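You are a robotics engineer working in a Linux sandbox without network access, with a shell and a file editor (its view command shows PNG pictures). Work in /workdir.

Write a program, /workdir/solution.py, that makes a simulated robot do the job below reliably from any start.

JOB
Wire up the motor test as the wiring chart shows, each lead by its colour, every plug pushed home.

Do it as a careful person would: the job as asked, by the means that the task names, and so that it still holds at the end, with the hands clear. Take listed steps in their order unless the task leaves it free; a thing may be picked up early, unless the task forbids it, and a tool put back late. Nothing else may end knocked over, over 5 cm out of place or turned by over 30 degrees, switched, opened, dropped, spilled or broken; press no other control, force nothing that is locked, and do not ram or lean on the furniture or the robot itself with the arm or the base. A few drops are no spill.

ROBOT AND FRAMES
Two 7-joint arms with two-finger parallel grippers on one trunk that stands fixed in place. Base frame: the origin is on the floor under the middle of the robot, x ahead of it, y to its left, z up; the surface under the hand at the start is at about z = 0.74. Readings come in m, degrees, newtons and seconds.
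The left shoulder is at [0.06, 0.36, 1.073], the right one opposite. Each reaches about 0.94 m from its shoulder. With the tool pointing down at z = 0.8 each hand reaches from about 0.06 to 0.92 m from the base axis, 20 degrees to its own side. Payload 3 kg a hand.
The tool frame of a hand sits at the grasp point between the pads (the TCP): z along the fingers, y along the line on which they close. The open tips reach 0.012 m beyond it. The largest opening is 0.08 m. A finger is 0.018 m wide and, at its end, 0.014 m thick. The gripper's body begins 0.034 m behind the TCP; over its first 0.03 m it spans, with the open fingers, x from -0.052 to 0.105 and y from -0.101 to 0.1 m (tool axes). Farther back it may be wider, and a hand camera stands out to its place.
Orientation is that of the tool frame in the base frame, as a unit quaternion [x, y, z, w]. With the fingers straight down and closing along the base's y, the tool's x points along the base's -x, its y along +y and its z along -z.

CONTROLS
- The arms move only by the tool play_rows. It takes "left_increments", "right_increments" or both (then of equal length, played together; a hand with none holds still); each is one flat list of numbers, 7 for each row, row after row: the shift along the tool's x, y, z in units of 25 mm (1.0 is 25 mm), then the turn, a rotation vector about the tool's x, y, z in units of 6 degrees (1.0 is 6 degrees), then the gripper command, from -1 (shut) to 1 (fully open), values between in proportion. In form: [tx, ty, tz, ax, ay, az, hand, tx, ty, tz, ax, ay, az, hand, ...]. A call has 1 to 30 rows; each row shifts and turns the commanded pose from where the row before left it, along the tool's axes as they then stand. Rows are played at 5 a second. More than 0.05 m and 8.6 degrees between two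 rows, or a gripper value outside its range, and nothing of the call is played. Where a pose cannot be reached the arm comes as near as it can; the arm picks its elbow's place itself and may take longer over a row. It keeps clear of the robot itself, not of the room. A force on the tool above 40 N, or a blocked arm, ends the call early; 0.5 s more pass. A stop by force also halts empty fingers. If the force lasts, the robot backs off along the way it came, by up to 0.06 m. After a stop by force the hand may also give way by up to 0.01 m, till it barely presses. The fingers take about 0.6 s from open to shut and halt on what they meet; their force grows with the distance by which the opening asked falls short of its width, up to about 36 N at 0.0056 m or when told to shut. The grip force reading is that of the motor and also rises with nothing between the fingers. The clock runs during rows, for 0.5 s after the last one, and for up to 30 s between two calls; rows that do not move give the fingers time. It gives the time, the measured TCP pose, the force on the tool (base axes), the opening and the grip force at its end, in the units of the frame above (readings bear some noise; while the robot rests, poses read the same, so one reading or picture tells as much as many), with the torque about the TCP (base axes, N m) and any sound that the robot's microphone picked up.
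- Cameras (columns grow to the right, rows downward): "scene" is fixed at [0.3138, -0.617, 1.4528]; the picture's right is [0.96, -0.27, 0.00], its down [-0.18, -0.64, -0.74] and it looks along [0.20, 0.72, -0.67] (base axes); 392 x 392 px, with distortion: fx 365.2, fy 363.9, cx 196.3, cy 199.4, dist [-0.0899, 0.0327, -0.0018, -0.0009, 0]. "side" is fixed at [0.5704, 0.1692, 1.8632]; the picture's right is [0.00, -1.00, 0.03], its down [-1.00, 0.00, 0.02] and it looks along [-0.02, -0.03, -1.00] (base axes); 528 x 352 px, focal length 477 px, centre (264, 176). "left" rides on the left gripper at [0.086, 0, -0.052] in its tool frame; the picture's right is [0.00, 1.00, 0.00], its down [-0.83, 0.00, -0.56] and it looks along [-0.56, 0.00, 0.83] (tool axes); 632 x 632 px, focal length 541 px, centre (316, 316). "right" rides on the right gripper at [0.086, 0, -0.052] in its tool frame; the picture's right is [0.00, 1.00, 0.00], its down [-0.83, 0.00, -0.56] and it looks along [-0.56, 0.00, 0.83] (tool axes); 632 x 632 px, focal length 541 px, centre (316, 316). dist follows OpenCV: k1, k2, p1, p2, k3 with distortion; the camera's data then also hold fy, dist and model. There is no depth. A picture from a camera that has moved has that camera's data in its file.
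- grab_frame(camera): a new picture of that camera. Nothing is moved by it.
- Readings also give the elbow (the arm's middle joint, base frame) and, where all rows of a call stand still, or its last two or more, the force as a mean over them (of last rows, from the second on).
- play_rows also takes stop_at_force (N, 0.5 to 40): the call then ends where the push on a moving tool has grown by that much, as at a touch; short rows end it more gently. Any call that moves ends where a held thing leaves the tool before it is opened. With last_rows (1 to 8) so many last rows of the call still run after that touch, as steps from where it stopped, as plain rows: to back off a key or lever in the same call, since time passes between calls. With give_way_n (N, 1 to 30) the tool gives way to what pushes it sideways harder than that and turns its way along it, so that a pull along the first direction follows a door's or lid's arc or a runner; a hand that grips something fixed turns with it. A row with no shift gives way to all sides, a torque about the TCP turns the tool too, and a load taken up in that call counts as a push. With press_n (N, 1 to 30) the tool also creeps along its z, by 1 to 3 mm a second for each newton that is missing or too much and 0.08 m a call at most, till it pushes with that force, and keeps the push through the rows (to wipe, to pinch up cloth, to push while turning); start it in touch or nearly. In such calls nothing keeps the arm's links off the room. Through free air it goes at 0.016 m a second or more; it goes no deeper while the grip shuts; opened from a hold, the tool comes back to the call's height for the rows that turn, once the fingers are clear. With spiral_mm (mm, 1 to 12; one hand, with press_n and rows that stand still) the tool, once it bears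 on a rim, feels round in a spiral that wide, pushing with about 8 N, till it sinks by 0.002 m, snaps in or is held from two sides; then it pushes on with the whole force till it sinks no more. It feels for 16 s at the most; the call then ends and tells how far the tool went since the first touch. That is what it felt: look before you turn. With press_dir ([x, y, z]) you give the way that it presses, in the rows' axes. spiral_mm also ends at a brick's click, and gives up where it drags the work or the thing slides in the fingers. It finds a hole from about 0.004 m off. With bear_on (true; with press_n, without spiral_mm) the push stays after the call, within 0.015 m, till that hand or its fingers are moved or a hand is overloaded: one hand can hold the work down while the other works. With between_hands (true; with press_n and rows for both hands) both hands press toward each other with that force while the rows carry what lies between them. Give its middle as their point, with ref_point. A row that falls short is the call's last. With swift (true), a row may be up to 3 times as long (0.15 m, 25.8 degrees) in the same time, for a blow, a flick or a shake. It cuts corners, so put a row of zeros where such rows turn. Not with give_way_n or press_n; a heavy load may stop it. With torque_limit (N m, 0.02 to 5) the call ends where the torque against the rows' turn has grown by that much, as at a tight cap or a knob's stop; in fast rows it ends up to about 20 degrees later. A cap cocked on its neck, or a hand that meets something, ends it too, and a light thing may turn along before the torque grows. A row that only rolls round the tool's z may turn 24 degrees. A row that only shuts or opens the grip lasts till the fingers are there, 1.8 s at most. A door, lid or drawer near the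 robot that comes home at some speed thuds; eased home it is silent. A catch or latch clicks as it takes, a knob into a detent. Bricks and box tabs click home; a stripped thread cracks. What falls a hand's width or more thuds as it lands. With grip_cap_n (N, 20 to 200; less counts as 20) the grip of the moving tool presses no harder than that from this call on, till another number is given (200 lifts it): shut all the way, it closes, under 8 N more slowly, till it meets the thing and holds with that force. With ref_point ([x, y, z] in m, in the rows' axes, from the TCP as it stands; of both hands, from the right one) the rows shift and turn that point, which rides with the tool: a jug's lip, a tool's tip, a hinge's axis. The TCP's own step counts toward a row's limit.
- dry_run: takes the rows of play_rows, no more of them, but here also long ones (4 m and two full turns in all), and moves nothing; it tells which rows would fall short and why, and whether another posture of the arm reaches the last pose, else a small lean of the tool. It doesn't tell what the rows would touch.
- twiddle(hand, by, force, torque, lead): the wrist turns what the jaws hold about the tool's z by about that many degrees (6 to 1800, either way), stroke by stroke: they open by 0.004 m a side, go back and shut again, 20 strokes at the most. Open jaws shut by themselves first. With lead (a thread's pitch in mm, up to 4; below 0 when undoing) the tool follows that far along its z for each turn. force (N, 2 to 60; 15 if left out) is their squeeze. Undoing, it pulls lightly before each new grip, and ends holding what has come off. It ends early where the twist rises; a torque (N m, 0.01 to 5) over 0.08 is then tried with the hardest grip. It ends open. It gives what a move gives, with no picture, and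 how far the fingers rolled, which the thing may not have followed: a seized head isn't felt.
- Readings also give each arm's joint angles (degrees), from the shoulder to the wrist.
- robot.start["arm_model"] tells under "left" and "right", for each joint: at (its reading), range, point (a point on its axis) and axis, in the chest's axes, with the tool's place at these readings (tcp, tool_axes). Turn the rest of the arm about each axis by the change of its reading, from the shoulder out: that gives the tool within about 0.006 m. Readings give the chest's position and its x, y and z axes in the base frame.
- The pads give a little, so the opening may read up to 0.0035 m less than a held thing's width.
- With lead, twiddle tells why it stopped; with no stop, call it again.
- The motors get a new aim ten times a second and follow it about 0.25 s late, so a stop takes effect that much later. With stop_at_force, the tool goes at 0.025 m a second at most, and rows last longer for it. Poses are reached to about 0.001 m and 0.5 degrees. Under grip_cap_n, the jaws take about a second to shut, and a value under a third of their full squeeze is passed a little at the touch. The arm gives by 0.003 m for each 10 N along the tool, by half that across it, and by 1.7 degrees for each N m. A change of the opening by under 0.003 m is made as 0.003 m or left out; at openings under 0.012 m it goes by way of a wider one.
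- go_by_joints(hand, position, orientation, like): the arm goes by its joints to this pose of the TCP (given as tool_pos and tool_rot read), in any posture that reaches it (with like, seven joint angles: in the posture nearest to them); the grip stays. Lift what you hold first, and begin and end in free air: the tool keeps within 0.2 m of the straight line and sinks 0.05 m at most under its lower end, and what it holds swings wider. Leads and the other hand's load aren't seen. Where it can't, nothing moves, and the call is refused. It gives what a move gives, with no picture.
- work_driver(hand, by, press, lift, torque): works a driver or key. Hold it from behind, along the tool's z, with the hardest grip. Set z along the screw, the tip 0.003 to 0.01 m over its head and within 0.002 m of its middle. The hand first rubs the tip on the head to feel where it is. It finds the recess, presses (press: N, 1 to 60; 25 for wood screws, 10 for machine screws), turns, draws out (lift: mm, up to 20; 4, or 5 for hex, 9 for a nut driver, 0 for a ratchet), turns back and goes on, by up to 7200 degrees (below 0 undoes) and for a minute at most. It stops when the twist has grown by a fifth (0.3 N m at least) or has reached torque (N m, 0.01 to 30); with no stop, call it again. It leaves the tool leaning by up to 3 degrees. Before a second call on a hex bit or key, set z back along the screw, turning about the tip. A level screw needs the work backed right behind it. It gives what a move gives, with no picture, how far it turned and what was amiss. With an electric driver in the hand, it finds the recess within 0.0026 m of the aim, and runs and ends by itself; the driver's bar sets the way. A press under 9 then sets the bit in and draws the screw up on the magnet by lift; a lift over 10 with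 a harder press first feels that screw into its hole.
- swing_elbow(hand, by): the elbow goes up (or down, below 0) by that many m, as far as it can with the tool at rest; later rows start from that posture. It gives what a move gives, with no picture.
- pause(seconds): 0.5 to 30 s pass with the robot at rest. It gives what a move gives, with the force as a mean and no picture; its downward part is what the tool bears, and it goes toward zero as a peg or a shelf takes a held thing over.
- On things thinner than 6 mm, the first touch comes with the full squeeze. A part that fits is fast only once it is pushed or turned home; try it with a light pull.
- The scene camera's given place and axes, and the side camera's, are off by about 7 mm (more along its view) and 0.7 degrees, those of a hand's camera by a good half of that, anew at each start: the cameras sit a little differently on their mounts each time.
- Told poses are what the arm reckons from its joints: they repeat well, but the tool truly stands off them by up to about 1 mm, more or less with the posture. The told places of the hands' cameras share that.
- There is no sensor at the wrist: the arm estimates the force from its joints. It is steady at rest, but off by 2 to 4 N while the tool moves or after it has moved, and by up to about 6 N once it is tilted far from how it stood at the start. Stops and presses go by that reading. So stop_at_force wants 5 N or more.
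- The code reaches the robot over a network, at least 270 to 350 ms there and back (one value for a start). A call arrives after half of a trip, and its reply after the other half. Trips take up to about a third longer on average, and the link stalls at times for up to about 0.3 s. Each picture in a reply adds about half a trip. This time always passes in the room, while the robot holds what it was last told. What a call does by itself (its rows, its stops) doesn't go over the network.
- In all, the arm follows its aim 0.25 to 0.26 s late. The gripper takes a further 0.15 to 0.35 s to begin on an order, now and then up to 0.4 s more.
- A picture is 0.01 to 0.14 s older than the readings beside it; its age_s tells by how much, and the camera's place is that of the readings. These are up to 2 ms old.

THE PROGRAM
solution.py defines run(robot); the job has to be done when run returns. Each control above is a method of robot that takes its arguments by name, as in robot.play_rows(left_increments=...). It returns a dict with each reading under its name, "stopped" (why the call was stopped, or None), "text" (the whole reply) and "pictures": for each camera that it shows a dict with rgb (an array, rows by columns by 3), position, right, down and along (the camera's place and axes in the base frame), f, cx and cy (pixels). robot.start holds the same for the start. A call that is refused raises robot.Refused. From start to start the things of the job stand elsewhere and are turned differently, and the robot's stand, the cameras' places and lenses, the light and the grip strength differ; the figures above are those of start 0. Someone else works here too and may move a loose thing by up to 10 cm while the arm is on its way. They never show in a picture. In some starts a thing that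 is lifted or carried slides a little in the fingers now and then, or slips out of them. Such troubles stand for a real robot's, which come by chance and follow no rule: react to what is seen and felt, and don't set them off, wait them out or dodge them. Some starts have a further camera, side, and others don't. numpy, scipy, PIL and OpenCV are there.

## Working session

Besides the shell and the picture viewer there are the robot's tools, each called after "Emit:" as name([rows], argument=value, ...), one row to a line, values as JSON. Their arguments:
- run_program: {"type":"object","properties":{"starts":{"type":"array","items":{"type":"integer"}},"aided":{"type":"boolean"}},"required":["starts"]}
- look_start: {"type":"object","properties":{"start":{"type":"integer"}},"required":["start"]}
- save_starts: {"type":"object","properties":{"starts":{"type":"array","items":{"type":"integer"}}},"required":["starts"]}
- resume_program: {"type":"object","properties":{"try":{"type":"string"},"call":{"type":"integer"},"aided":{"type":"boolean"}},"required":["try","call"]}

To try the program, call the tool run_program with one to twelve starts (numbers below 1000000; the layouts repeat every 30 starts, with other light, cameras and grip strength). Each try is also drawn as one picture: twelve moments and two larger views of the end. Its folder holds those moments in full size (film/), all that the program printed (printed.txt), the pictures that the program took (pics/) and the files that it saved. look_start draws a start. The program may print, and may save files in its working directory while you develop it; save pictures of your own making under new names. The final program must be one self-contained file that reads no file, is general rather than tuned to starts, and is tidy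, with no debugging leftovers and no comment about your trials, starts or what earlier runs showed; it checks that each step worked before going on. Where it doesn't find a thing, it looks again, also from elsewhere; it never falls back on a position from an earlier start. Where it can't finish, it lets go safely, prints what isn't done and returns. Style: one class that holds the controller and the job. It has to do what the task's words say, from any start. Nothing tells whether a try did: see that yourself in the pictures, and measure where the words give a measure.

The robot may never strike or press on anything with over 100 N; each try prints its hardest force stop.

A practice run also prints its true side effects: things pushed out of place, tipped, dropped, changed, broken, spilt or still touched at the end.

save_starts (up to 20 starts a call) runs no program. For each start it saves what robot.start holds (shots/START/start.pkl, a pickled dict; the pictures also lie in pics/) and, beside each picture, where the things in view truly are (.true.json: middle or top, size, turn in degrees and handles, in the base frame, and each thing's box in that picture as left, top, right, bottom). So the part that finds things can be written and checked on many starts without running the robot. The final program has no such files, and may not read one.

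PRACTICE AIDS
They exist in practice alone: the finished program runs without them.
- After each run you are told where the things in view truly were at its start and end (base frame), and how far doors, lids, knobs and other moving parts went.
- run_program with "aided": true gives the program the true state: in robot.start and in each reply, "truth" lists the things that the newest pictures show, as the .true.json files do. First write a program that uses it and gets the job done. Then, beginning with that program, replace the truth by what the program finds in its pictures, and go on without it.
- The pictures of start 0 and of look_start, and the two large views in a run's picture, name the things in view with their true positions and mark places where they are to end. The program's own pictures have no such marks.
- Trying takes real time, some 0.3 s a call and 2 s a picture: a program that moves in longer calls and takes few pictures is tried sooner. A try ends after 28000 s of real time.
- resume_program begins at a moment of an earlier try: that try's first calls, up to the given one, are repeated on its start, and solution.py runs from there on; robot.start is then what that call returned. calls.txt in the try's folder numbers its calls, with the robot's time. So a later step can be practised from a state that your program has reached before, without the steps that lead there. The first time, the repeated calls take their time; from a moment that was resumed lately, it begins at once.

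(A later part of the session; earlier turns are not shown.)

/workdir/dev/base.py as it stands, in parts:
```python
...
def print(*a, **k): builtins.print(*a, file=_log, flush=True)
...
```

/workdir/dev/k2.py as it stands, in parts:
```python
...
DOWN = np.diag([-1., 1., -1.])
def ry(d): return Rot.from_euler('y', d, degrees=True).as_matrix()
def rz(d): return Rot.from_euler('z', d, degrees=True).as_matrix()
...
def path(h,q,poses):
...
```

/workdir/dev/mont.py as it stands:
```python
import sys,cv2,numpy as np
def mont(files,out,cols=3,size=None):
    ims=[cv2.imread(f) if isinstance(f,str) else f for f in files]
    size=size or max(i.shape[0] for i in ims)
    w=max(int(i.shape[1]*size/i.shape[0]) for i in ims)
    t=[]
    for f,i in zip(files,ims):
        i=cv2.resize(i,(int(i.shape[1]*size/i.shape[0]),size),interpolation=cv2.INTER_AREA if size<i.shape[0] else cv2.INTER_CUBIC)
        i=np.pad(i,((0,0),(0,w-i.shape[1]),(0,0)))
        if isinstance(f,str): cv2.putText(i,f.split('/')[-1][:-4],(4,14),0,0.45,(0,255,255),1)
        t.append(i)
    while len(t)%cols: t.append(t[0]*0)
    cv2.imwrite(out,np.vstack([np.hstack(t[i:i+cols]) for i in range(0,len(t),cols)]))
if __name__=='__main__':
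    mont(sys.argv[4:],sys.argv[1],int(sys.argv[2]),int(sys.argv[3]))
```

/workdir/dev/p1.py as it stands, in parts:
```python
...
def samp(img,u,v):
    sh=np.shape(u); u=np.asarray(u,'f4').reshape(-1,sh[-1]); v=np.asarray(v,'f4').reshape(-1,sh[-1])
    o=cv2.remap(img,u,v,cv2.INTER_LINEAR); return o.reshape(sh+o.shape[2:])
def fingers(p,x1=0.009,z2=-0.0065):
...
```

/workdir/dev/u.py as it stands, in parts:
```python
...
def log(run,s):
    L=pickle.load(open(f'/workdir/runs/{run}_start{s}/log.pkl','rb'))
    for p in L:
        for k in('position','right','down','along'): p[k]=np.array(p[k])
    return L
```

```bash
cd /workdir && cat > dev/p2.py <<'E'
from p1 import *
WOOD=np.array([1.25,1,0.675])
PAINT={'blue':(-0.13,-0.22,0.6),'cream':(0.02,0.07,1.6),'black':(0.02,0.03,0.3),'brown':(0.17,0.05,0.5),'grey':(-0.015,0,0.95),'white':(0.015,0.04,1.7),'red':(0.47,0.02,0.8),'brass':(0.11,0.24,1.1)}
METER=[('white',0.037,0.097,-0.043,0.043)]
BOXES={'supply':dict(top=0.81,paint='blue',body=(-0.025,0.101,-0.069,0.069),marks=[('black',0.047,0.071,-0.049,-0.027)],sockets={'NEG':(0,0.035,'black'),'POS':(0,-0.035,'red')}),
'switch':dict(top=0.79,paint='cream',body=(-0.025,0.082,-0.044,0.044),marks=[('black',0.039,0.057,-0.013,0.013),('red',0.042,0.057,-0.001,0.010)],sockets={'IN':(0,0.024,'brass'),'OUT':(0,-0.024,'brass')}),
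'ammeter':dict(top=0.79,paint='black',body=(-0.022,0.1,-0.051,0.051),marks=METER,sockets={'NEG':(0,0.028,'black'),'POS':(0,-0.028,'red')}),
'voltmeter':dict(top=0.79,paint='brown',body=(-0.022,0.1,-0.051,0.051),marks=METER,sockets={'NEG':(0,0.028,'black'),'POS':(0,-0.028,'red')}),
'stand':dict(top=0.772,paint='grey',body=(-0.054,0.064,-0.122,0.122),marks=[],sockets={'A':(0.03,0.098,'brass'),'B':(0.03,-0.098,'brass'),'C':(-0.03,0.098,'brass'),'D':(-0.03,-0.098,'brass')})}
def prep(p,T=np.zeros(4),gain=None):
    rgb=p['rgb'].astype('f4')
    if gain is None:
        w=np.median(rgb[20:200].reshape(-1,3),0); gain=WOOD*w[1]/w; gain/=gain.mean()
    c=rgb*gain.astype('f4')+6; s=c.sum(2)
    q=dict(p); q['gain']=gain
    q['F']=np.dstack([(c[...,0]-c[...,1])/s,(c[...,1]-c[...,2])/s,np.log(s/np.median(s[20:200]))]).astype('f4')
    A=np.array([p['right'],p['down'],p['along']]).T
    q['pos']=p['position']+A@T[:3]/1000; q['A']=A@Rot.from_rotvec([0,0,T[3]/50]).as_matrix()
    V,U=np.mgrid[:632,:632]; q['ok']=((V<450)|(abs(U-316)<p['opening']/2*5000-25)).astype('f4')
    return q
def pr(q,P):
    Q=(P-q['pos'])@q['A']; return Q[...,0]/Q[...,2]*q['f']+q['cx']-0.5,Q[...,1]/Q[...,2]*q['f']+q['cy']-0.5
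def grid(x,y,z):
    X,Y=np.meshgrid(x,y,indexing='ij'); return np.stack([X,Y,X*0+z],-1)
def rot2(a): c,s=np.cos(np.radians(a)),np.sin(np.radians(a)); return np.array([[c,-s],[s,c]])
def findbox(q,name,res=0.002):
    b=BOXES[name]; x0,x1,y0,y1=b['body']
    tx,ty=np.arange(x0+0.004,x1-0.002,res),np.arange(y0+0.004,y1-0.002,res); X,Y=np.meshgrid(tx,ty,indexing='ij')
    col=lambda n:(PAINT[n][0],PAINT[n][1],np.log(PAINT[n][2]))
    T=np.zeros(X.shape+(3,),'f4'); T[:]=col(b['paint'])
    for n,a0,a1,b0,b1 in b['marks']: T[(X>a0)&(X<a1)&(Y>b0)&(Y<b1)]=col(n)
    for sx,sy,n in b['sockets'].values(): T[np.hypot(X-sx,Y-sy)<0.0095]=col(n)
    W=np.array([1,1,0.02 if name=='stand' else 0.08],'f4')
    T=cv2.GaussianBlur(T*W,(0,0),0.8); F=cv2.GaussianBlur(q['F']*W,(0,0),2)
    mid=q['pos']+q['A'][:,2]*(b['top']-q['pos'][2])/q['A'][2,2]
    g=np.arange(-0.3,0.3,res); G=grid(g,g,0)[...,:2]; best=(-9,)
    for yaw in range(-30,31,3):
        P=np.dstack([G@rot2(yaw).T+mid[:2],G[...,0]*0+b['top']]); u,v=pr(q,P); I=samp(F,u,v); ok=samp(q['ok'],u,v)
        I=I*ok[...,None]+(1-ok[...,None])*np.float32(col(b['paint']))*W
        S=cv2.matchTemplate(I,T,cv2.TM_CCOEFF_NORMED)
        M=cv2.boxFilter(I[...,:2],-1,T.shape[1::-1],anchor=(0,0))[:S.shape[0],:S.shape[1]]
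        seen=cv2.boxFilter(ok,-1,T.shape[1::-1],anchor=(0,0))[:S.shape[0],:S.shape[1]]
        S=(S-3*np.linalg.norm(M-T[...,:2].mean((0,1)),axis=2))*(seen>0.7)
        i,j=np.unravel_index(S.argmax(),S.shape)
        if S[i,j]>best[0]: best=(S[i,j],rot2(yaw)@np.array([g[i]-tx[0],g[j]-ty[0]])+mid[:2],yaw)
    return best
def ring(q,c,span=0.006):
    ang=np.linspace(0,2*np.pi,32,endpoint=False); D=np.c_[np.cos(ang),np.sin(ang),ang*0]
    rad=np.array([0.0012,0.0027,0.0044,0.0082,0.0108])
    F=cv2.GaussianBlur(q['F']*np.float32([1,1,0.15]),(0,0),0.8)
    c=np.array(c,float)
    for sp,st in((span,0.0005),(0.0006,0.0001)):
        g=np.arange(-sp,sp+1e-9,st); C=grid(g+c[0],g+c[1],c[2]).reshape(-1,3)
        P=C[:,None,None,:]+rad[:,None,None]*D; u,v=pr(q,P); I=samp(F,u.reshape(len(C),-1),v.reshape(len(C),-1)).reshape(u.shape+(3,))
        e=I[:,3]-I[:,4]; m=np.median(e,1); m/=np.linalg.norm(m,axis=1,keepdims=True)+1e-6
        e=np.sort(np.einsum('nkc,nc->nk',e,m),1)[:,4:24].mean(1)
        h=np.sort(I[:,1,:,2]-np.maximum(I[:,0,:,2],I[:,2,:,2]),1)[:,4:24].mean(1)
        d=np.sort(I[:,2,:,2]-I[:,0,:,2],1)[:,4:24].mean(1)
        S=e+np.maximum(np.maximum(h,0.5*d),0)
        k=S.argmax(); c=C[k]
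    return c,e[k],h[k],d[k]
if __name__=='__main__':
    import time
    for s in range(10):
        L=log('012',s); T={p['hand']:fingers(p)[0] for p in L[5:7]}; G={p['hand']:prep(p)['gain'] for p in L[:2]}
        Q=[prep(p,T[p['hand']],G[p['hand']]) for p in L[2:4]]
        t=time.time()
        for n,b in BOXES.items():
            out=''
            for q in Q:
                sc,xy,yaw=findbox(q,n); out+=' | %.2f %s %3d'%(sc,xy.round(3),yaw)
                if sc>0.3:
                    for sx,sy,_ in b['sockets'].values():
                        c=np.r_[xy+rot2(yaw)@[sx,sy],b['top']]; r=ring(q,c); out+=' [%.1f %.2f]'%(np.linalg.norm(r[0]-c)*1000,r[1]+max(r[2],r[3]/2))
            print(s,n[:3],out)
    print(time.time()-t)
E
python3 dev/p2.py
```

```text
0 sup  | 0.51 [0.675 0.21 ]   0 [1.4 0.22] [1.0 0.45] | -0.00 [ 0.203 -0.143] -30
0 swi  | 0.24 [0.581 0.088]  21 | 0.78 [0.695 0.065]   6 [5.2 0.18] [4.7 0.18]
0 amm  | 0.22 [0.774 0.075]  30 | 0.92 [ 0.674 -0.05 ]   0 [0.7 0.07] [0.8 0.29]
0 vol  | 0.44 [0.314 0.226] -30 [5.7 0.01] [9.3 0.00] | 0.55 [ 0.504 -0.047] -12 [1.6 0.01] [1.0 0.21]
0 sta  | 0.63 [0.565 0.155]   0 [2.7 0.21] [3.1 0.25] [2.9 0.20] [2.8 0.26] | 0.06 [ 0.562 -0.037]   0
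1 sup  | 0.50 [0.682 0.163]   6 [1.4 0.22] [1.4 0.44] | -0.00 [ 0.207 -0.14 ] -30
1 swi  | 0.23 [0.415 0.24 ]  21 | 0.91 [0.695 0.017]   0 [0.6 0.18] [1.0 0.17]
1 amm  | 0.20 [0.769 0.111]   0 | 0.93 [ 0.674 -0.104]   0 [0.6 0.06] [0.9 0.29]
1 vol  | 0.46 [ 0.466 -0.02 ]  30 [5.5 0.01] [9.3 0.00] | 0.74 [ 0.526 -0.108]   0 [1.9 0.09] [1.7 0.20]
1 sta  | 0.50 [0.558 0.095]  -3 [4.7 0.16] [1.1 0.27] [4.7 0.05] [1.3 0.22] | 0.40 [0.559 0.094]  -3 [2.7 0.19] [3.4 0.14] [3.0 0.03] [3.9 0.10]
2 sup  | 0.49 [0.734 0.17 ]   6 [1.3 0.14] [1.0 0.34] | -0.00 [ 0.205 -0.143] -30
2 swi  | 0.25 [0.632 0.039]  21 | 0.90 [0.747 0.019]   3 [1.9 0.18] [0.6 0.18]
2 amm  | 0.23 [0.573 0.005]  30 | 0.93 [ 0.748 -0.11 ]   9 [1.0 0.06] [0.8 0.28]
2 vol  | 0.43 [0.312 0.203] -30 [5.9 0.01] [9.3 0.00] | 0.66 [ 0.572 -0.086]  -6 [2.7 0.03] [0.9 0.20]
2 sta  | 0.55 [0.618 0.106]   0 [4.0 0.16] [2.8 0.18] [2.8 0.10] [4.0 0.20] | 0.33 [0.621 0.101]   0 [2.5 0.19] [7.0 0.14] [2.5 0.03] [7.1 0.05]
3 sup  | 0.11 [0.665 0.102]   9 | -0.00 [ 0.204 -0.146] -30
3 swi  | 0.22 [0.554 0.274]   3 | 0.91 [ 0.692 -0.033]   3 [1.8 0.17] [2.0 0.17]
3 amm  | 0.22 [0.761 0.216]  -6 | 0.92 [ 0.678 -0.161]   0 [0.7 0.06] [1.3 0.30]
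3 vol  | 0.46 [ 0.469 -0.01 ]  30 [6.2 0.01] [9.3 0.00] | 0.80 [ 0.515 -0.166]  -3 [2.4 0.12] [1.9 0.25]
3 sta  | 0.20 [0.7   0.108] -24 | 0.57 [0.555 0.033]  -3 [2.5 0.21] [3.9 0.14] [2.8 0.15] [3.2 0.09]
4 sup  | 0.46 [0.728 0.218]  -6 [2.2 0.14] [1.7 0.34] | -0.00 [ 0.204 -0.149] -30
4 swi  | 0.25 [0.418 0.281] -24 | 0.37 [0.744 0.042]  30 [3.8 0.00] [6.2 0.01]
4 amm  | 0.17 [0.585 0.039]  30 | 0.93 [ 0.739 -0.062]  -6 [1.6 0.07] [0.9 0.29]
4 vol  | 0.43 [0.318 0.227] -30 [6.9 0.01] [9.3 0.00] | 0.54 [ 0.561 -0.055]   9 [2.5 0.01] [1.4 0.12]
4 sta  | 0.65 [0.612 0.154]   0 [2.7 0.17] [2.8 0.18] [2.6 0.14] [2.5 0.19] | 0.06 [0.613 0.023] -27
5 sup  | -0.00 [0.206 0.175] -30 | 0.10 [0.738 0.063] -18
5 swi  | 0.19 [0.47  0.235] -21 | 0.89 [ 0.758 -0.082]  -3 [1.0 0.16] [1.3 0.16]
5 amm  | 0.21 [ 0.57  -0.029]  30 | 0.84 [ 0.73  -0.207]   3 [5.9 0.06] [5.5 0.27]
5 vol  | 0.45 [ 0.51  -0.022]  30 [6.5 0.00] [9.3 0.00] | 0.84 [ 0.52  -0.212]  -3 [1.9 0.12] [2.5 0.22]
5 sta  | 0.11 [0.711 0.066] -30 | 0.64 [ 0.599 -0.007]  -3 [1.5 0.20] [3.8 0.16] [1.7 0.20] [3.3 0.07]
6 sup  | 0.49 [0.64  0.274]   3 [0.8 0.25] [1.3 0.45] | -0.00 [ 0.212 -0.147] -30
6 swi  | 0.92 [0.646 0.123]   0 [0.8 0.21] [0.3 0.22] | 0.73 [0.644 0.125]   0 [2.8 0.17] [2.3 0.16]
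6 amm  | 0.36 [ 0.634 -0.004]  30 [5.6 0.02] [2.2 0.20] | 0.89 [ 0.647 -0.002]  -3 [0.5 0.06] [0.2 0.26]
6 vol  | 0.43 [0.313 0.215] -30 [7.4 0.00] [9.3 0.00] | 0.58 [ 0.466 -0.022]   3 [4.1 0.06] [2.3 0.13]
6 sta  | 0.64 [0.517 0.199]   0 [3.2 0.25] [3.1 0.22] [3.9 0.23] [2.2 0.21] | 0.07 [0.511 0.009]  -3
7 sup  | 0.53 [0.741 0.168]   3 [1.5 0.20] [1.2 0.41] | -0.00 [ 0.206 -0.144] -30
7 swi  | 0.24 [0.44  0.277]  18 | 0.94 [0.748 0.018]   3 [1.1 0.16] [1.9 0.15]
7 amm  | 0.19 [0.503 0.322] -30 | 0.93 [ 0.738 -0.109]   0 [0.6 0.05] [0.8 0.26]
7 vol  | 0.44 [ 0.518 -0.021]  30 [6.9 0.01] [9.3 0.00] | 0.68 [ 0.574 -0.111]  12 [2.8 0.03] [1.7 0.22]
7 sta  | 0.60 [0.615 0.103]  -6 [4.0 0.20] [1.7 0.23] [3.7 0.13] [1.7 0.26] | 0.35 [0.618 0.096]  -6 [3.2 0.19] [6.6 0.07] [2.3 0.04] [6.6 0.04]
8 sup  | 0.46 [0.638 0.165]  -6 [2.5 0.16] [1.7 0.38] | -0.00 [ 0.209 -0.145] -30
8 swi  | 0.74 [0.638 0.015]  -6 [2.7 0.17] [3.0 0.17] | 0.90 [0.642 0.018]  -3 [1.9 0.22] [0.2 0.21]
8 amm  | 0.30 [0.579 0.018]  -3 | 0.91 [ 0.635 -0.108]  -9 [1.0 0.09] [0.7 0.32]
8 vol  | 0.45 [ 0.589 -0.029]  30 [9.3 0.01] [9.3 0.00] | 0.73 [ 0.463 -0.111]   6 [1.6 0.09] [1.5 0.23]
8 sta  | 0.49 [0.505 0.095]  -3 [4.6 0.05] [1.3 0.20] [4.9 0.07] [1.0 0.21] | 0.28 [0.509 0.095]  -3
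9 sup  | -0.00 [0.201 0.171] -30 | 0.54 [0.675 0.067]  -6 [3.1 0.24] [1.1 0.46]
9 swi  | 0.34 [0.381 0.258]  -6 [3.0 0.01] [6.7 0.01] | 0.90 [ 0.716 -0.076]   0 [1.1 0.18] [1.1 0.18]
9 amm  | 0.24 [ 0.526 -0.031]  30 | 0.87 [ 0.682 -0.206]   3 [4.5 0.08] [1.3 0.31]
9 vol  | 0.46 [ 0.467 -0.023]  30 [4.4 0.01] [9.3 0.00] | 0.83 [ 0.495 -0.189]  -3 [2.2 0.16] [2.5 0.25]
9 sta  | 0.20 [0.708 0.069] -30 | 0.65 [0.551 0.006]   0 [2.3 0.22] [3.4 0.14] [2.6 0.20] [3.1 0.23]
3.7871105670928955
```

```bash
cd /workdir && cat > dev/ba.py <<'E'
from p2 import *
R_=[]
for s in (0,6,13,16,17,21):
    L=log('008',s)
    T={h:np.mean([fingers(p)[0] for p in L if p['hand']==h and p['opening']<0.05],0) for h in('left','right')}
    for h in T: T[h][3]=0; T[h][1]-=0.27
    G={p['hand']:prep(p)['gain'] for p in L[:2]}
    Q=[prep(p,T[p['hand']],G[p['hand']]) for p in L if p['name'] in('top','a','b')]
    pts={}
    for n,b in BOXES.items():
        cand=[]
        for q in Q:
            if q['name']!='top': continue
            sc,xy,yaw=findbox(q,n)
            rs=[ring(q,np.r_[xy+rot2(yaw)@[sx,sy],b['top']]) for sx,sy,_ in b['sockets'].values()]
            cand.append((sc+3*np.mean([r[1]+max(r[2],r[3]/2) for r in rs]),rs))
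        sc,rs=max(cand,key=lambda c:c[0])
        if sc>0.7:
            for k,r in zip(b['sockets'],rs): pts[n,k]=r[0]
    keys=list(pts); obs=[]
    for i,q in enumerate(Q):
        for j,k in enumerate(keys):
            u,v=pr(q,pts[k])
            if 15<u<617 and 15<v<600 and q['ok'][int(v)+15,int(u)]:
                r=ring(q,pts[k],0.005)
                if r[1]+max(r[2],r[3]/2)>0.12: obs.append((i,j,*pr(q,r[0])))
    obs=np.array(obs); I,J=obs[:,:2].astype(int).T
    def res(x):
        P=x[:3*len(keys)].reshape(-1,3); C=x[3*len(keys):3*len(keys)+12].reshape(2,6); E=x[3*len(keys)+12:].reshape(-1,6); out=[]
        for i,q in enumerate(Q):
            c=C[int(q['hand']=='right')]; A=q['A']@Rot.from_rotvec(np.radians(c[3:]+E[i,3:])).as_matrix()
            pos=q['pos']+q['A']@c[:3]/1000+E[i,:3]/1000-(A-q['A'])@np.array([0,0.033,0.092])
            u,v=pr(dict(q,pos=pos,A=A),P[J[I==i]]); out+=[(u-obs[I==i,2])/0.25,(v-obs[I==i,3])/0.25]
        return np.concatenate(out+[(C/[3,3,3,.4,.4,.4]).ravel(),(E/[.5,.5,.5,.06,.06,.06]).ravel()])
    x0=np.r_[np.array([pts[k] for k in keys]).ravel(),np.zeros(12+6*len(Q))]
    r=least_squares(res,x0,loss='soft_l1',x_scale=np.r_[np.full(3*len(keys),1e-3),np.ones(12+6*len(Q))]); x=r.x
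    P=dict(zip(keys,x[:3*len(keys)].reshape(-1,3)))
    print(s,len(obs),'rms',np.median(abs(r.fun[:2*len(obs)])).round(2),x[3*len(keys):3*len(keys)+12].reshape(2,6).round(2).tolist())
    print('  z',{n[:3]:round(1000*np.mean([P[k][2] for k in keys if k[0]==n]),1).item() for n in BOXES if any(k[0]==n for k in keys)})
    d=lambda n,a,b:round(1000*float(np.linalg.norm((P[n,a]-P[n,b])[:2])),1) if (n,a) in P else None
    print('  d',d('supply','NEG','POS'),d('switch','IN','OUT'),d('ammeter','NEG','POS'),d('voltmeter','NEG','POS'),d('stand','A','B'),d('stand','C','D'),d('stand','A','C'),d('stand','B','D'))
E
python3 dev/ba.py
```

```text
0 51 rms 0.11 [[-0.28, 0.31, -0.67, 0.07, -0.03, 0.16], [0.33, 0.17, -0.3, -0.11, 0.07, -0.34]]
  z {'sup': 811.6, 'swi': 791.5, 'amm': 788.5, 'vol': 791.6, 'sta': 773.7}
  d 70.1 47.9 50.6 56.0 190.1 189.9 60.1 60.0
6 46 rms 0.1 [[0.47, 0.59, 0.49, 0.05, -0.11, -0.01], [-0.31, 0.01, 0.01, -0.08, 0.03, -0.28]]
  z {'sup': 812.0, 'swi': 792.0, 'amm': 826.5, 'vol': 792.5, 'sta': 774.4}
  d 69.8 47.8 105.2 55.8 189.5 189.0 59.8 59.8
13 45 rms 0.08 [[0.66, -0.13, -0.58, 0.12, 0.22, -0.04], [0.85, -0.37, -0.39, 0.22, 0.3, 0.05]]
  z {'sup': 811.3, 'swi': 791.1, 'amm': 791.3, 'vol': 791.1, 'sta': 773.3}
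  d 70.0 48.0 55.5 55.8 190.0 190.0 60.1 60.0
16 37 rms 0.15 [[-0.3, -0.97, -0.14, 0.22, 0.38, -0.31], [-0.33, -0.84, -0.29, 0.04, -0.07, 0.38]]
  z {'sup': 810.0, 'swi': 789.7, 'sta': 772.0}
  d 70.1 48.4 None None 190.2 190.5 60.1 60.1
17 45 rms 0.21 [[-0.32, 0.63, -1.82, -0.01, 0.05, 0.02], [-0.85, 1.81, 8.62, -0.11, -0.16, -0.04]]
  z {'sup': 812.4, 'swi': 792.0, 'amm': 791.7, 'vol': 781.4, 'sta': 774.3}
  d 69.9 48.1 79.2 63.8 190.3 190.0 60.1 60.4
21 51 rms 0.15 [[-0.5, -0.5, 0.65, 0.13, -0.0, 0.31], [-0.12, -0.11, -0.34, 0.02, -0.41, -0.23]]
  z {'sup': 810.2, 'swi': 790.1, 'amm': 792.3, 'vol': 790.4, 'sta': 772.2}
  d 70.0 48.0 55.7 56.0 190.1 189.9 60.1 60.1
```

```bash
cd /workdir && python3 - <<'E'
import sys; sys.path.insert(0,'dev')
from p2 import *
from mont import mont
L=log('008',17)
for p in L:
    if p['opening']<0.05: print(p['hand'],p['name'],p['opening'],fingers(p))
mont([p['rgb'][400:,:,::-1].copy() for p in L if p['opening']<0.05],'v/a.png',3,232)
E
```

```text
left a 0.0277 (array([ 2.6168,  3.1938, -7.1463,  0.1974]), np.float64(0.4809812991731268))
left b 0.0277 (array([ 2.7289,  3.2563, -7.0609,  0.3642]), np.float64(0.4686526022862893))
left park 0.0279 (array([ 2.6554,  3.2873, -6.8582,  0.2323]), np.float64(0.48021385412688244))
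right a 0.0277 (array([  0.5816, -10.3028,  -6.1565,   0.0015]), np.float64(0.23632779965643216))
right b 0.0277 (array([-5.162 ,  4.5609, 10.2546, -0.051 ]), np.float64(0.2134193966210378))
right park 0.0283 (array([-5.2493,  3.6485, 11.802 , -0.116 ]), np.float64(0.23883543323058584))
```

View /workdir/v/a.png

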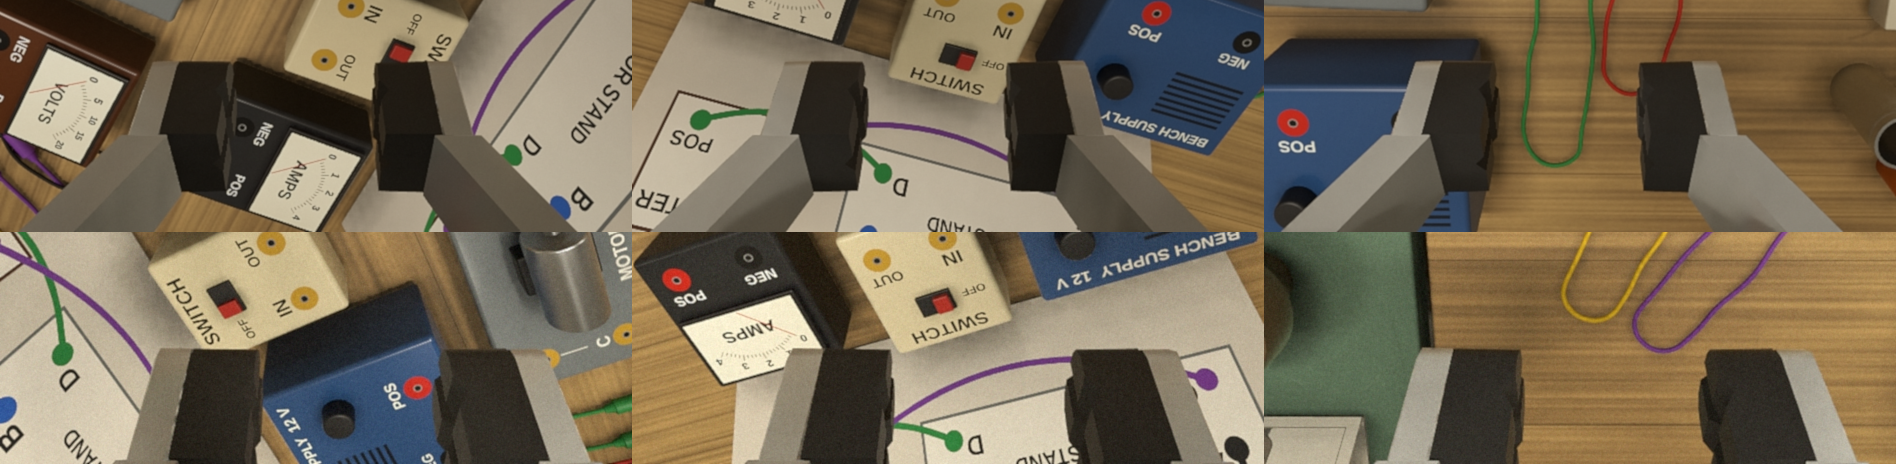

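```bash
cd /workdir && cat > dev/k3.py <<'E'
from k2 import *
pk,hd,s='right','left',-1
for x in (0.44,0.55):
  for t in (-0.3,-0.15,0,0.12,0.2):
      e=35;H=np.array([x,t,1.02]);R1=rz(s*90)@ry(e)@DOWN;Pf=R1@ry(90)
      R2=Pf@ry(160)
      a=path(pk,A[pk].at,[(H-R1@[0.014,0,0.0075],R1),(H-Pf[:,2]*0.021,Pf)])
      b=path(hd,A[hd].at,[(H-R2[:,2]*0.08,R2),(H-R2[:,2]*0.012,R2)])[1:]
      print(H,' | '.join('%.3f m%3.0f %s'%(x[0],x[1],x[4].round().astype(int)) for x in a+b))
for r,z in((0.3,0.755),(0.26,1.25),(0.68,1.24),(0.58,1.36),(0.8,0.8),(0.82,0.8),(0.8,0.92),(0.8,1.0)):
    a=path(pk,A[pk].at,[(np.array([0.06+r,-0.36,z]),DOWN)]); print(r,z,'%.3f m%3.0f %s'%(a[0][0],a[0][1],a[0][4].round().astype(int)))
E
python3 dev/k3.py
```

```text
[ 0.44 -0.3   1.02] 0.000 m 22 [  4 -22 -10 152  37  59  62] | 0.000 m 23 [ -5  31 -21 137  78 139  14] | 0.000 m 43 [  63   27   -9  103  121   41 -134]
[ 0.44 -0.15  1.02] 0.000 m 22 [ 15 -20   3 152  49  48  74] | 0.000 m 21 [ 10  26 -14 144  96 131  13] | 0.000 m 41 [  71   11  -28  129  117   54 -139]
[0.44 0.   1.02] 0.000 m 32 [ 25  -8  13 142  55  36  85] | 0.000 m 28 [ 16  27   3 140 115 119  13] | 0.000 m 26 [  80   -6  -52  145  100   58 -142]
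[0.44 0.12 1.02] 0.000 m 20 [ 34   5  15 128  49  28  99] | 0.000 m 39 [ 14  34  20 129 124 106  11] | 0.000 m 20 [  71  -20  -61  153   79   57 -139]
[0.44 0.2  1.02] 0.000 m 11 [ 45  14   9 117  43  27 108] | 0.000 m 36 [ 14  42  29 119 126  96   8] | 0.000 m 20 [  62  -25  -66  154   64   62 -136]
[ 0.55 -0.3   1.02] 0.000 m 36 [  9  -3 -14 133  40  61  62] | 0.000 m 43 [-12  37  -9 120  90 134  28] | 0.000 m 56 [  51   38   -4   87  108   44 -124]
[ 0.55 -0.15  1.02] 0.000 m 39 [ 17  -2  -4 133  46  50  73] | 0.000 m 41 [ -1  34  -2 126 101 124  24] | 0.000 m 55 [  55   23  -21  112  109   59 -131]
[0.55 0.   1.02] 0.000 m 34 [ 26   7   4 124  48  41  85] | 0.000 m 46 [  3  37  13 122 112 111  21] | 0.000 m 45 [  59   14  -40  127  100   72 -135]
[0.55 0.12 1.02] 0.000 m 22 [ 36  17   4 111  45  37  97] | 0.000 m 42 [  5  45  25 111 117  98  18] | 0.000 m 42 [  60   12  -56  132   90   83 -138]
[0.55 0.2  1.02] 0.000 m 14 [ 45  25   0  99  42  37 105] | 0.000 m 34 [  9  52  32 100 117  88  17] | 0.000 m 42 [  56   15  -64  132   84   93 -140]
0.3 0.755 0.000 m  5 [  1  17  -2 169  -7  -6   5]
0.26 1.25 0.000 m 31 [ 20 -54 -11 136  -9  98  13]
0.68 1.24 0.000 m 47 [  9  29 -14  53   7  98  -3]
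0.58 1.36 0.000 m 49 [ 12  15 -17  55   5 110  -2]
0.8 0.8 0.000 m 25 [ 2 74 -6 39  6 67 -2]
0.82 0.8 0.015 m  6 [ 0 88 -3 12  3 78  0]
0.8 0.92 0.000 m 35 [ 3 64 -8 41  7 76 -2]
0.8 1.0 0.005 m 15 [ 1 68 -6 21  6 91 -1]
```

```bash
cd /workdir; ls -la . dev; cat dev/base.py; cat dev/e8.py; cat dev/u.py
```

```text
.:
total 40
drwxr-xr-x  8 agent agent 4096 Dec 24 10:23 .
drwxr-xr-x 22 root  root  4096 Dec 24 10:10 ..
drwxr-xr-x  2 agent agent 4096 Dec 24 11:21 dev
drwxr-xr-x  2 agent agent 4096 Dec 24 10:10 pics
drwxr-xr-x 26 agent agent 4096 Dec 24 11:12 runs
drwxr-xr-x 32 agent agent 4096 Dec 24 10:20 shots
-rw-r--r--  1 agent agent 4110 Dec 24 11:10 solution.py
drwxr-xr-x  3 agent agent 4096 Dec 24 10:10 start0
drwxr-xr-x  2 agent agent 4096 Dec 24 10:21 v

dev:
total 88
drwxr-xr-x 2 agent agent 4096 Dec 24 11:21 .
drwxr-xr-x 8 agent agent 4096 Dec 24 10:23 ..
-rw-r--r-- 1 agent agent 2545 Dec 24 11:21 ba.py
-rw-r--r-- 1 agent agent 2587 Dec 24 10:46 base.py
-rw-r--r-- 1 agent agent 1378 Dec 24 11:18 c1.py
-rw-r--r-- 1 agent agent  793 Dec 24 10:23 e1.py
-rw-r--r-- 1 agent agent 1525 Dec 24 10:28 e2.py
-rw-r--r-- 1 agent agent 1343 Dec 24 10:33 e3.py
-rw-r--r-- 1 agent agent 1281 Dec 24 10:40 e4.py
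-rw-r--r-- 1 agent agent  987 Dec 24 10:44 e5.py
-rw-r--r-- 1 agent agent  928 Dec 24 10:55 e6.py
-rw-r--r-- 1 agent agent 1580 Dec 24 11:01 e7.py
-rw-r--r-- 1 agent agent 1523 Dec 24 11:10 e8.py
-rw-r--r-- 1 agent agent  726 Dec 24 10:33 k1.py
-rw-r--r-- 1 agent agent 1547 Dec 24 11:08 k2.py
-rw-r--r-- 1 agent agent  672 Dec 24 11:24 k3.py
-rw-r--r-- 1 agent agent 1344 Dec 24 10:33 kin.py
-rw-r--r-- 1 agent agent  793 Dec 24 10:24 mont.py
-rw-r--r-- 1 agent agent 2025 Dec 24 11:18 p1.py
-rw-r--r-- 1 agent agent 5107 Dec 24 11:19 p2.py
-rw-r--r-- 1 agent agent 1453 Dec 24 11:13 u.py
import time, pickle, os
import numpy as np, cv2
from scipy.spatial.transform import Rotation as Rot
np.set_printoptions(precision=4, suppress=True, linewidth=160)
DOWN = np.diag([-1., 1., -1.])
def rx(d): return Rot.from_euler('x', d, degrees=True).as_matrix()
def ry(d): return Rot.from_euler('y', d, degrees=True).as_matrix()
def rz(d): return Rot.from_euler('z', d, degrees=True).as_matrix()
import builtins
_log = open("log.txt", "a") if "runs" in os.getcwd() else None
def print(*a, **k): builtins.print(*a, file=_log, flush=True)
class B:
    def __init__(s, robot):
        s.r = robot; s.last = robot.start; s.grip = {h: robot.start[h+'_opening']/0.04-1 for h in ('left','right')}
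        s.t0 = time.time()
    def pose(s, h):
        return np.array(s.last[h+'_tool_pos']), Rot.from_quat(s.last[h+'_tool_rot']).as_matrix()
    def rows(s, h, way, step=0.04, turn=8., n=None):
        p, R = s.pose(h); out = []
        for w in way:
            p1, R1 = np.array(w[0], float), w[1]
            g = w[2] if len(w) > 2 else s.grip[h]
            rv = Rot.from_matrix(R.T @ R1).as_rotvec()
            k = n or max(1, int(np.ceil(max(np.linalg.norm(p1-p)/step, np.degrees(np.linalg.norm(rv))/turn))))
            d = (p1-p)/k; dR = Rot.from_rotvec(rv/k).as_matrix()
            for i in range(k):
                out.append(list(R.T@d/0.025) + list(np.degrees(rv/k)/6) + [g]); R = R@dR
            p = p1; s.grip[h] = g
        return out
    def go(s, h, *way, step=0.04, turn=8., still=0, **kw):
        rows = s.rows(h, way, step, turn) + [[0]*6+[s.grip[h]]]*still
        for i in range(0, len(rows), 30):
            t = time.time()
            s.last = s.r.play_rows(**{h+'_increments': [float(v) for r in rows[i:i+30] for v in r]}, **kw)
        p, R = s.pose(h)
        print(h, 'clock %.1f real %.1f (%.1f) rows %d' % (s.last['clock'], time.time()-s.t0, time.time()-t, len(rows)), p, 'err', p-way[-1][0], 'aerr %.2f' % np.degrees(Rot.from_matrix(R.T@way[-1][1]).magnitude()), 'F', s.last[h+'_ft_force'], 'T', s.last[h+'_ft_torque'], 'open', s.last[h+'_opening'], s.last[h+'_grasp_force'], 'q', s.last[h+'_joint angles'], s.last['stopped'], list(s.last.get('pictures', {})), flush=True)
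        return s.last
    def pic(s, cam):
        t = time.time()
        r = s.r.grab_frame(camera=cam)
        print('pic', cam, '%.1f' % (time.time()-t), r.get('clock'), flush=True)
        return r['pictures'][cam]
def truth(r, *names):
    for t in r['truth']:
        if any(n in t['name'] for n in names): print('   ', {k: v for k, v in t.items() if k not in ('box', 'size')})
def campose(look, dist, yaw, tilt):
    R = rz(yaw)@ry(tilt)@DOWN
    al = R@np.array([-0.5627,0,0.8267])
    return np.array(look)-al*dist-R@np.array([0.0864,0,-0.052]), R
def run(robot):
    b = B(robot); log = []
    def both(l, r, g):
        a = b.rows('left', [(*l, g)]); c = b.rows('right', [(*r, g)])
        n = max(len(a), len(c), 4)+1
        a += [[0]*6+[g]]*(n-len(a)); c += [[0]*6+[g]]*(n-len(c))
        b.last = robot.play_rows(left_increments=[float(v) for x in a for v in x], right_increments=[float(v) for x in c for v in x])
        print(b.last['stopped'], b.pose('left')[0]-l[0], b.pose('right')[0]-r[0], b.last['left_joint angles'], b.last['right_joint angles'])
    def see(h, name):
        r = robot.grab_frame(camera=h); q = r['pictures'][h]
        q['name'] = name; q['hand'] = h; q['opening'] = b.last[h+'_opening']; q['tool']=b.pose(h); q['truth']=r.get('truth'); log.append(q)
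    both(campose([0.56,0.48,0.745],0.47,0,22), campose([0.56,-0.36,0.745],0.47,0,22), 1)
    see('left','out'); see('right','out')
    both(campose([0.58,0.24,0.745],0.50,0,22), campose([0.58,-0.08,0.745],0.50,0,22), 1)
    see('left','in'); see('right','in')
    both(campose([0.86,0.10,0.87],0.52,-15,-12), ([0.42,-0.3,1.0],DOWN), 1)
    see('left','chart')
    both(([0.42,0.3,0.95],DOWN), ([0.42,-0.2,0.95],DOWN), 0.2)
    see('left','cal'); see('right','cal')
    both(([0.42,0.3,0.95],DOWN), ([0.42,-0.2,0.95],DOWN), -0.6)
    see('left','cal'); see('right','cal')
    pickle.dump(log, open('log.pkl','wb'))
import json,cv2,numpy as np
np.set_printoptions(precision=4, suppress=True, linewidth=160)
def load(f):
    f=f[:-4] if f.endswith('.png') else f
    p=json.load(open(f+'.json'))
    for k in('position','right','down','along'): p[k]=np.array(p[k])
    p['rgb']=cv2.imread(f+'.png')[...,::-1].copy(); return p
def ray(p,u,v):
    d=p['along']+(u-p['cx'])/p['f']*p['right']+(v-p['cy'])/p['f']*p['down']; return d/np.linalg.norm(d)
def proj(p,P):
    P=np.asarray(P)-p['position']; w=P@p['along']
    return P@p['right']/w*p['f']+p['cx'],P@p['down']/w*p['f']+p['cy']
def tri(*obs):
    A=np.zeros((3,3));b=np.zeros(3)
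    for p,u,v in obs:
        d=ray(p,u,v);M=np.eye(3)-np.outer(d,d);A+=M;b+=M@p['position']
    return np.linalg.solve(A,b)
def onz(p,u,v,z):
    d=ray(p,u,v);return p['position']+d*(z-p['position'][2])/d[2]
def plane(p,o,a,b,na,nb,res,grid=None):
    I,J=np.meshgrid(np.arange(nb),np.arange(na),indexing='ij')
    P=np.array(o)+J[...,None]*res*np.array(a)+I[...,None]*res*np.array(b)
    u,v=proj(p,P);im=cv2.remap(p['rgb'][...,::-1].copy(),u.astype('f4'),v.astype('f4'),cv2.INTER_CUBIC)
    if grid:
        g=int(round(grid/res));im[::g]=im[::g]*0.6+np.array([0,100,100]);im[:,::g]=im[:,::g]*0.6+np.array([0,100,100])
    return im
import pickle
def log(run,s):
    L=pickle.load(open(f'/workdir/runs/{run}_start{s}/log.pkl','rb'))
    for p in L:
        for k in('position','right','down','along'): p[k]=np.array(p[k])
    return L
```

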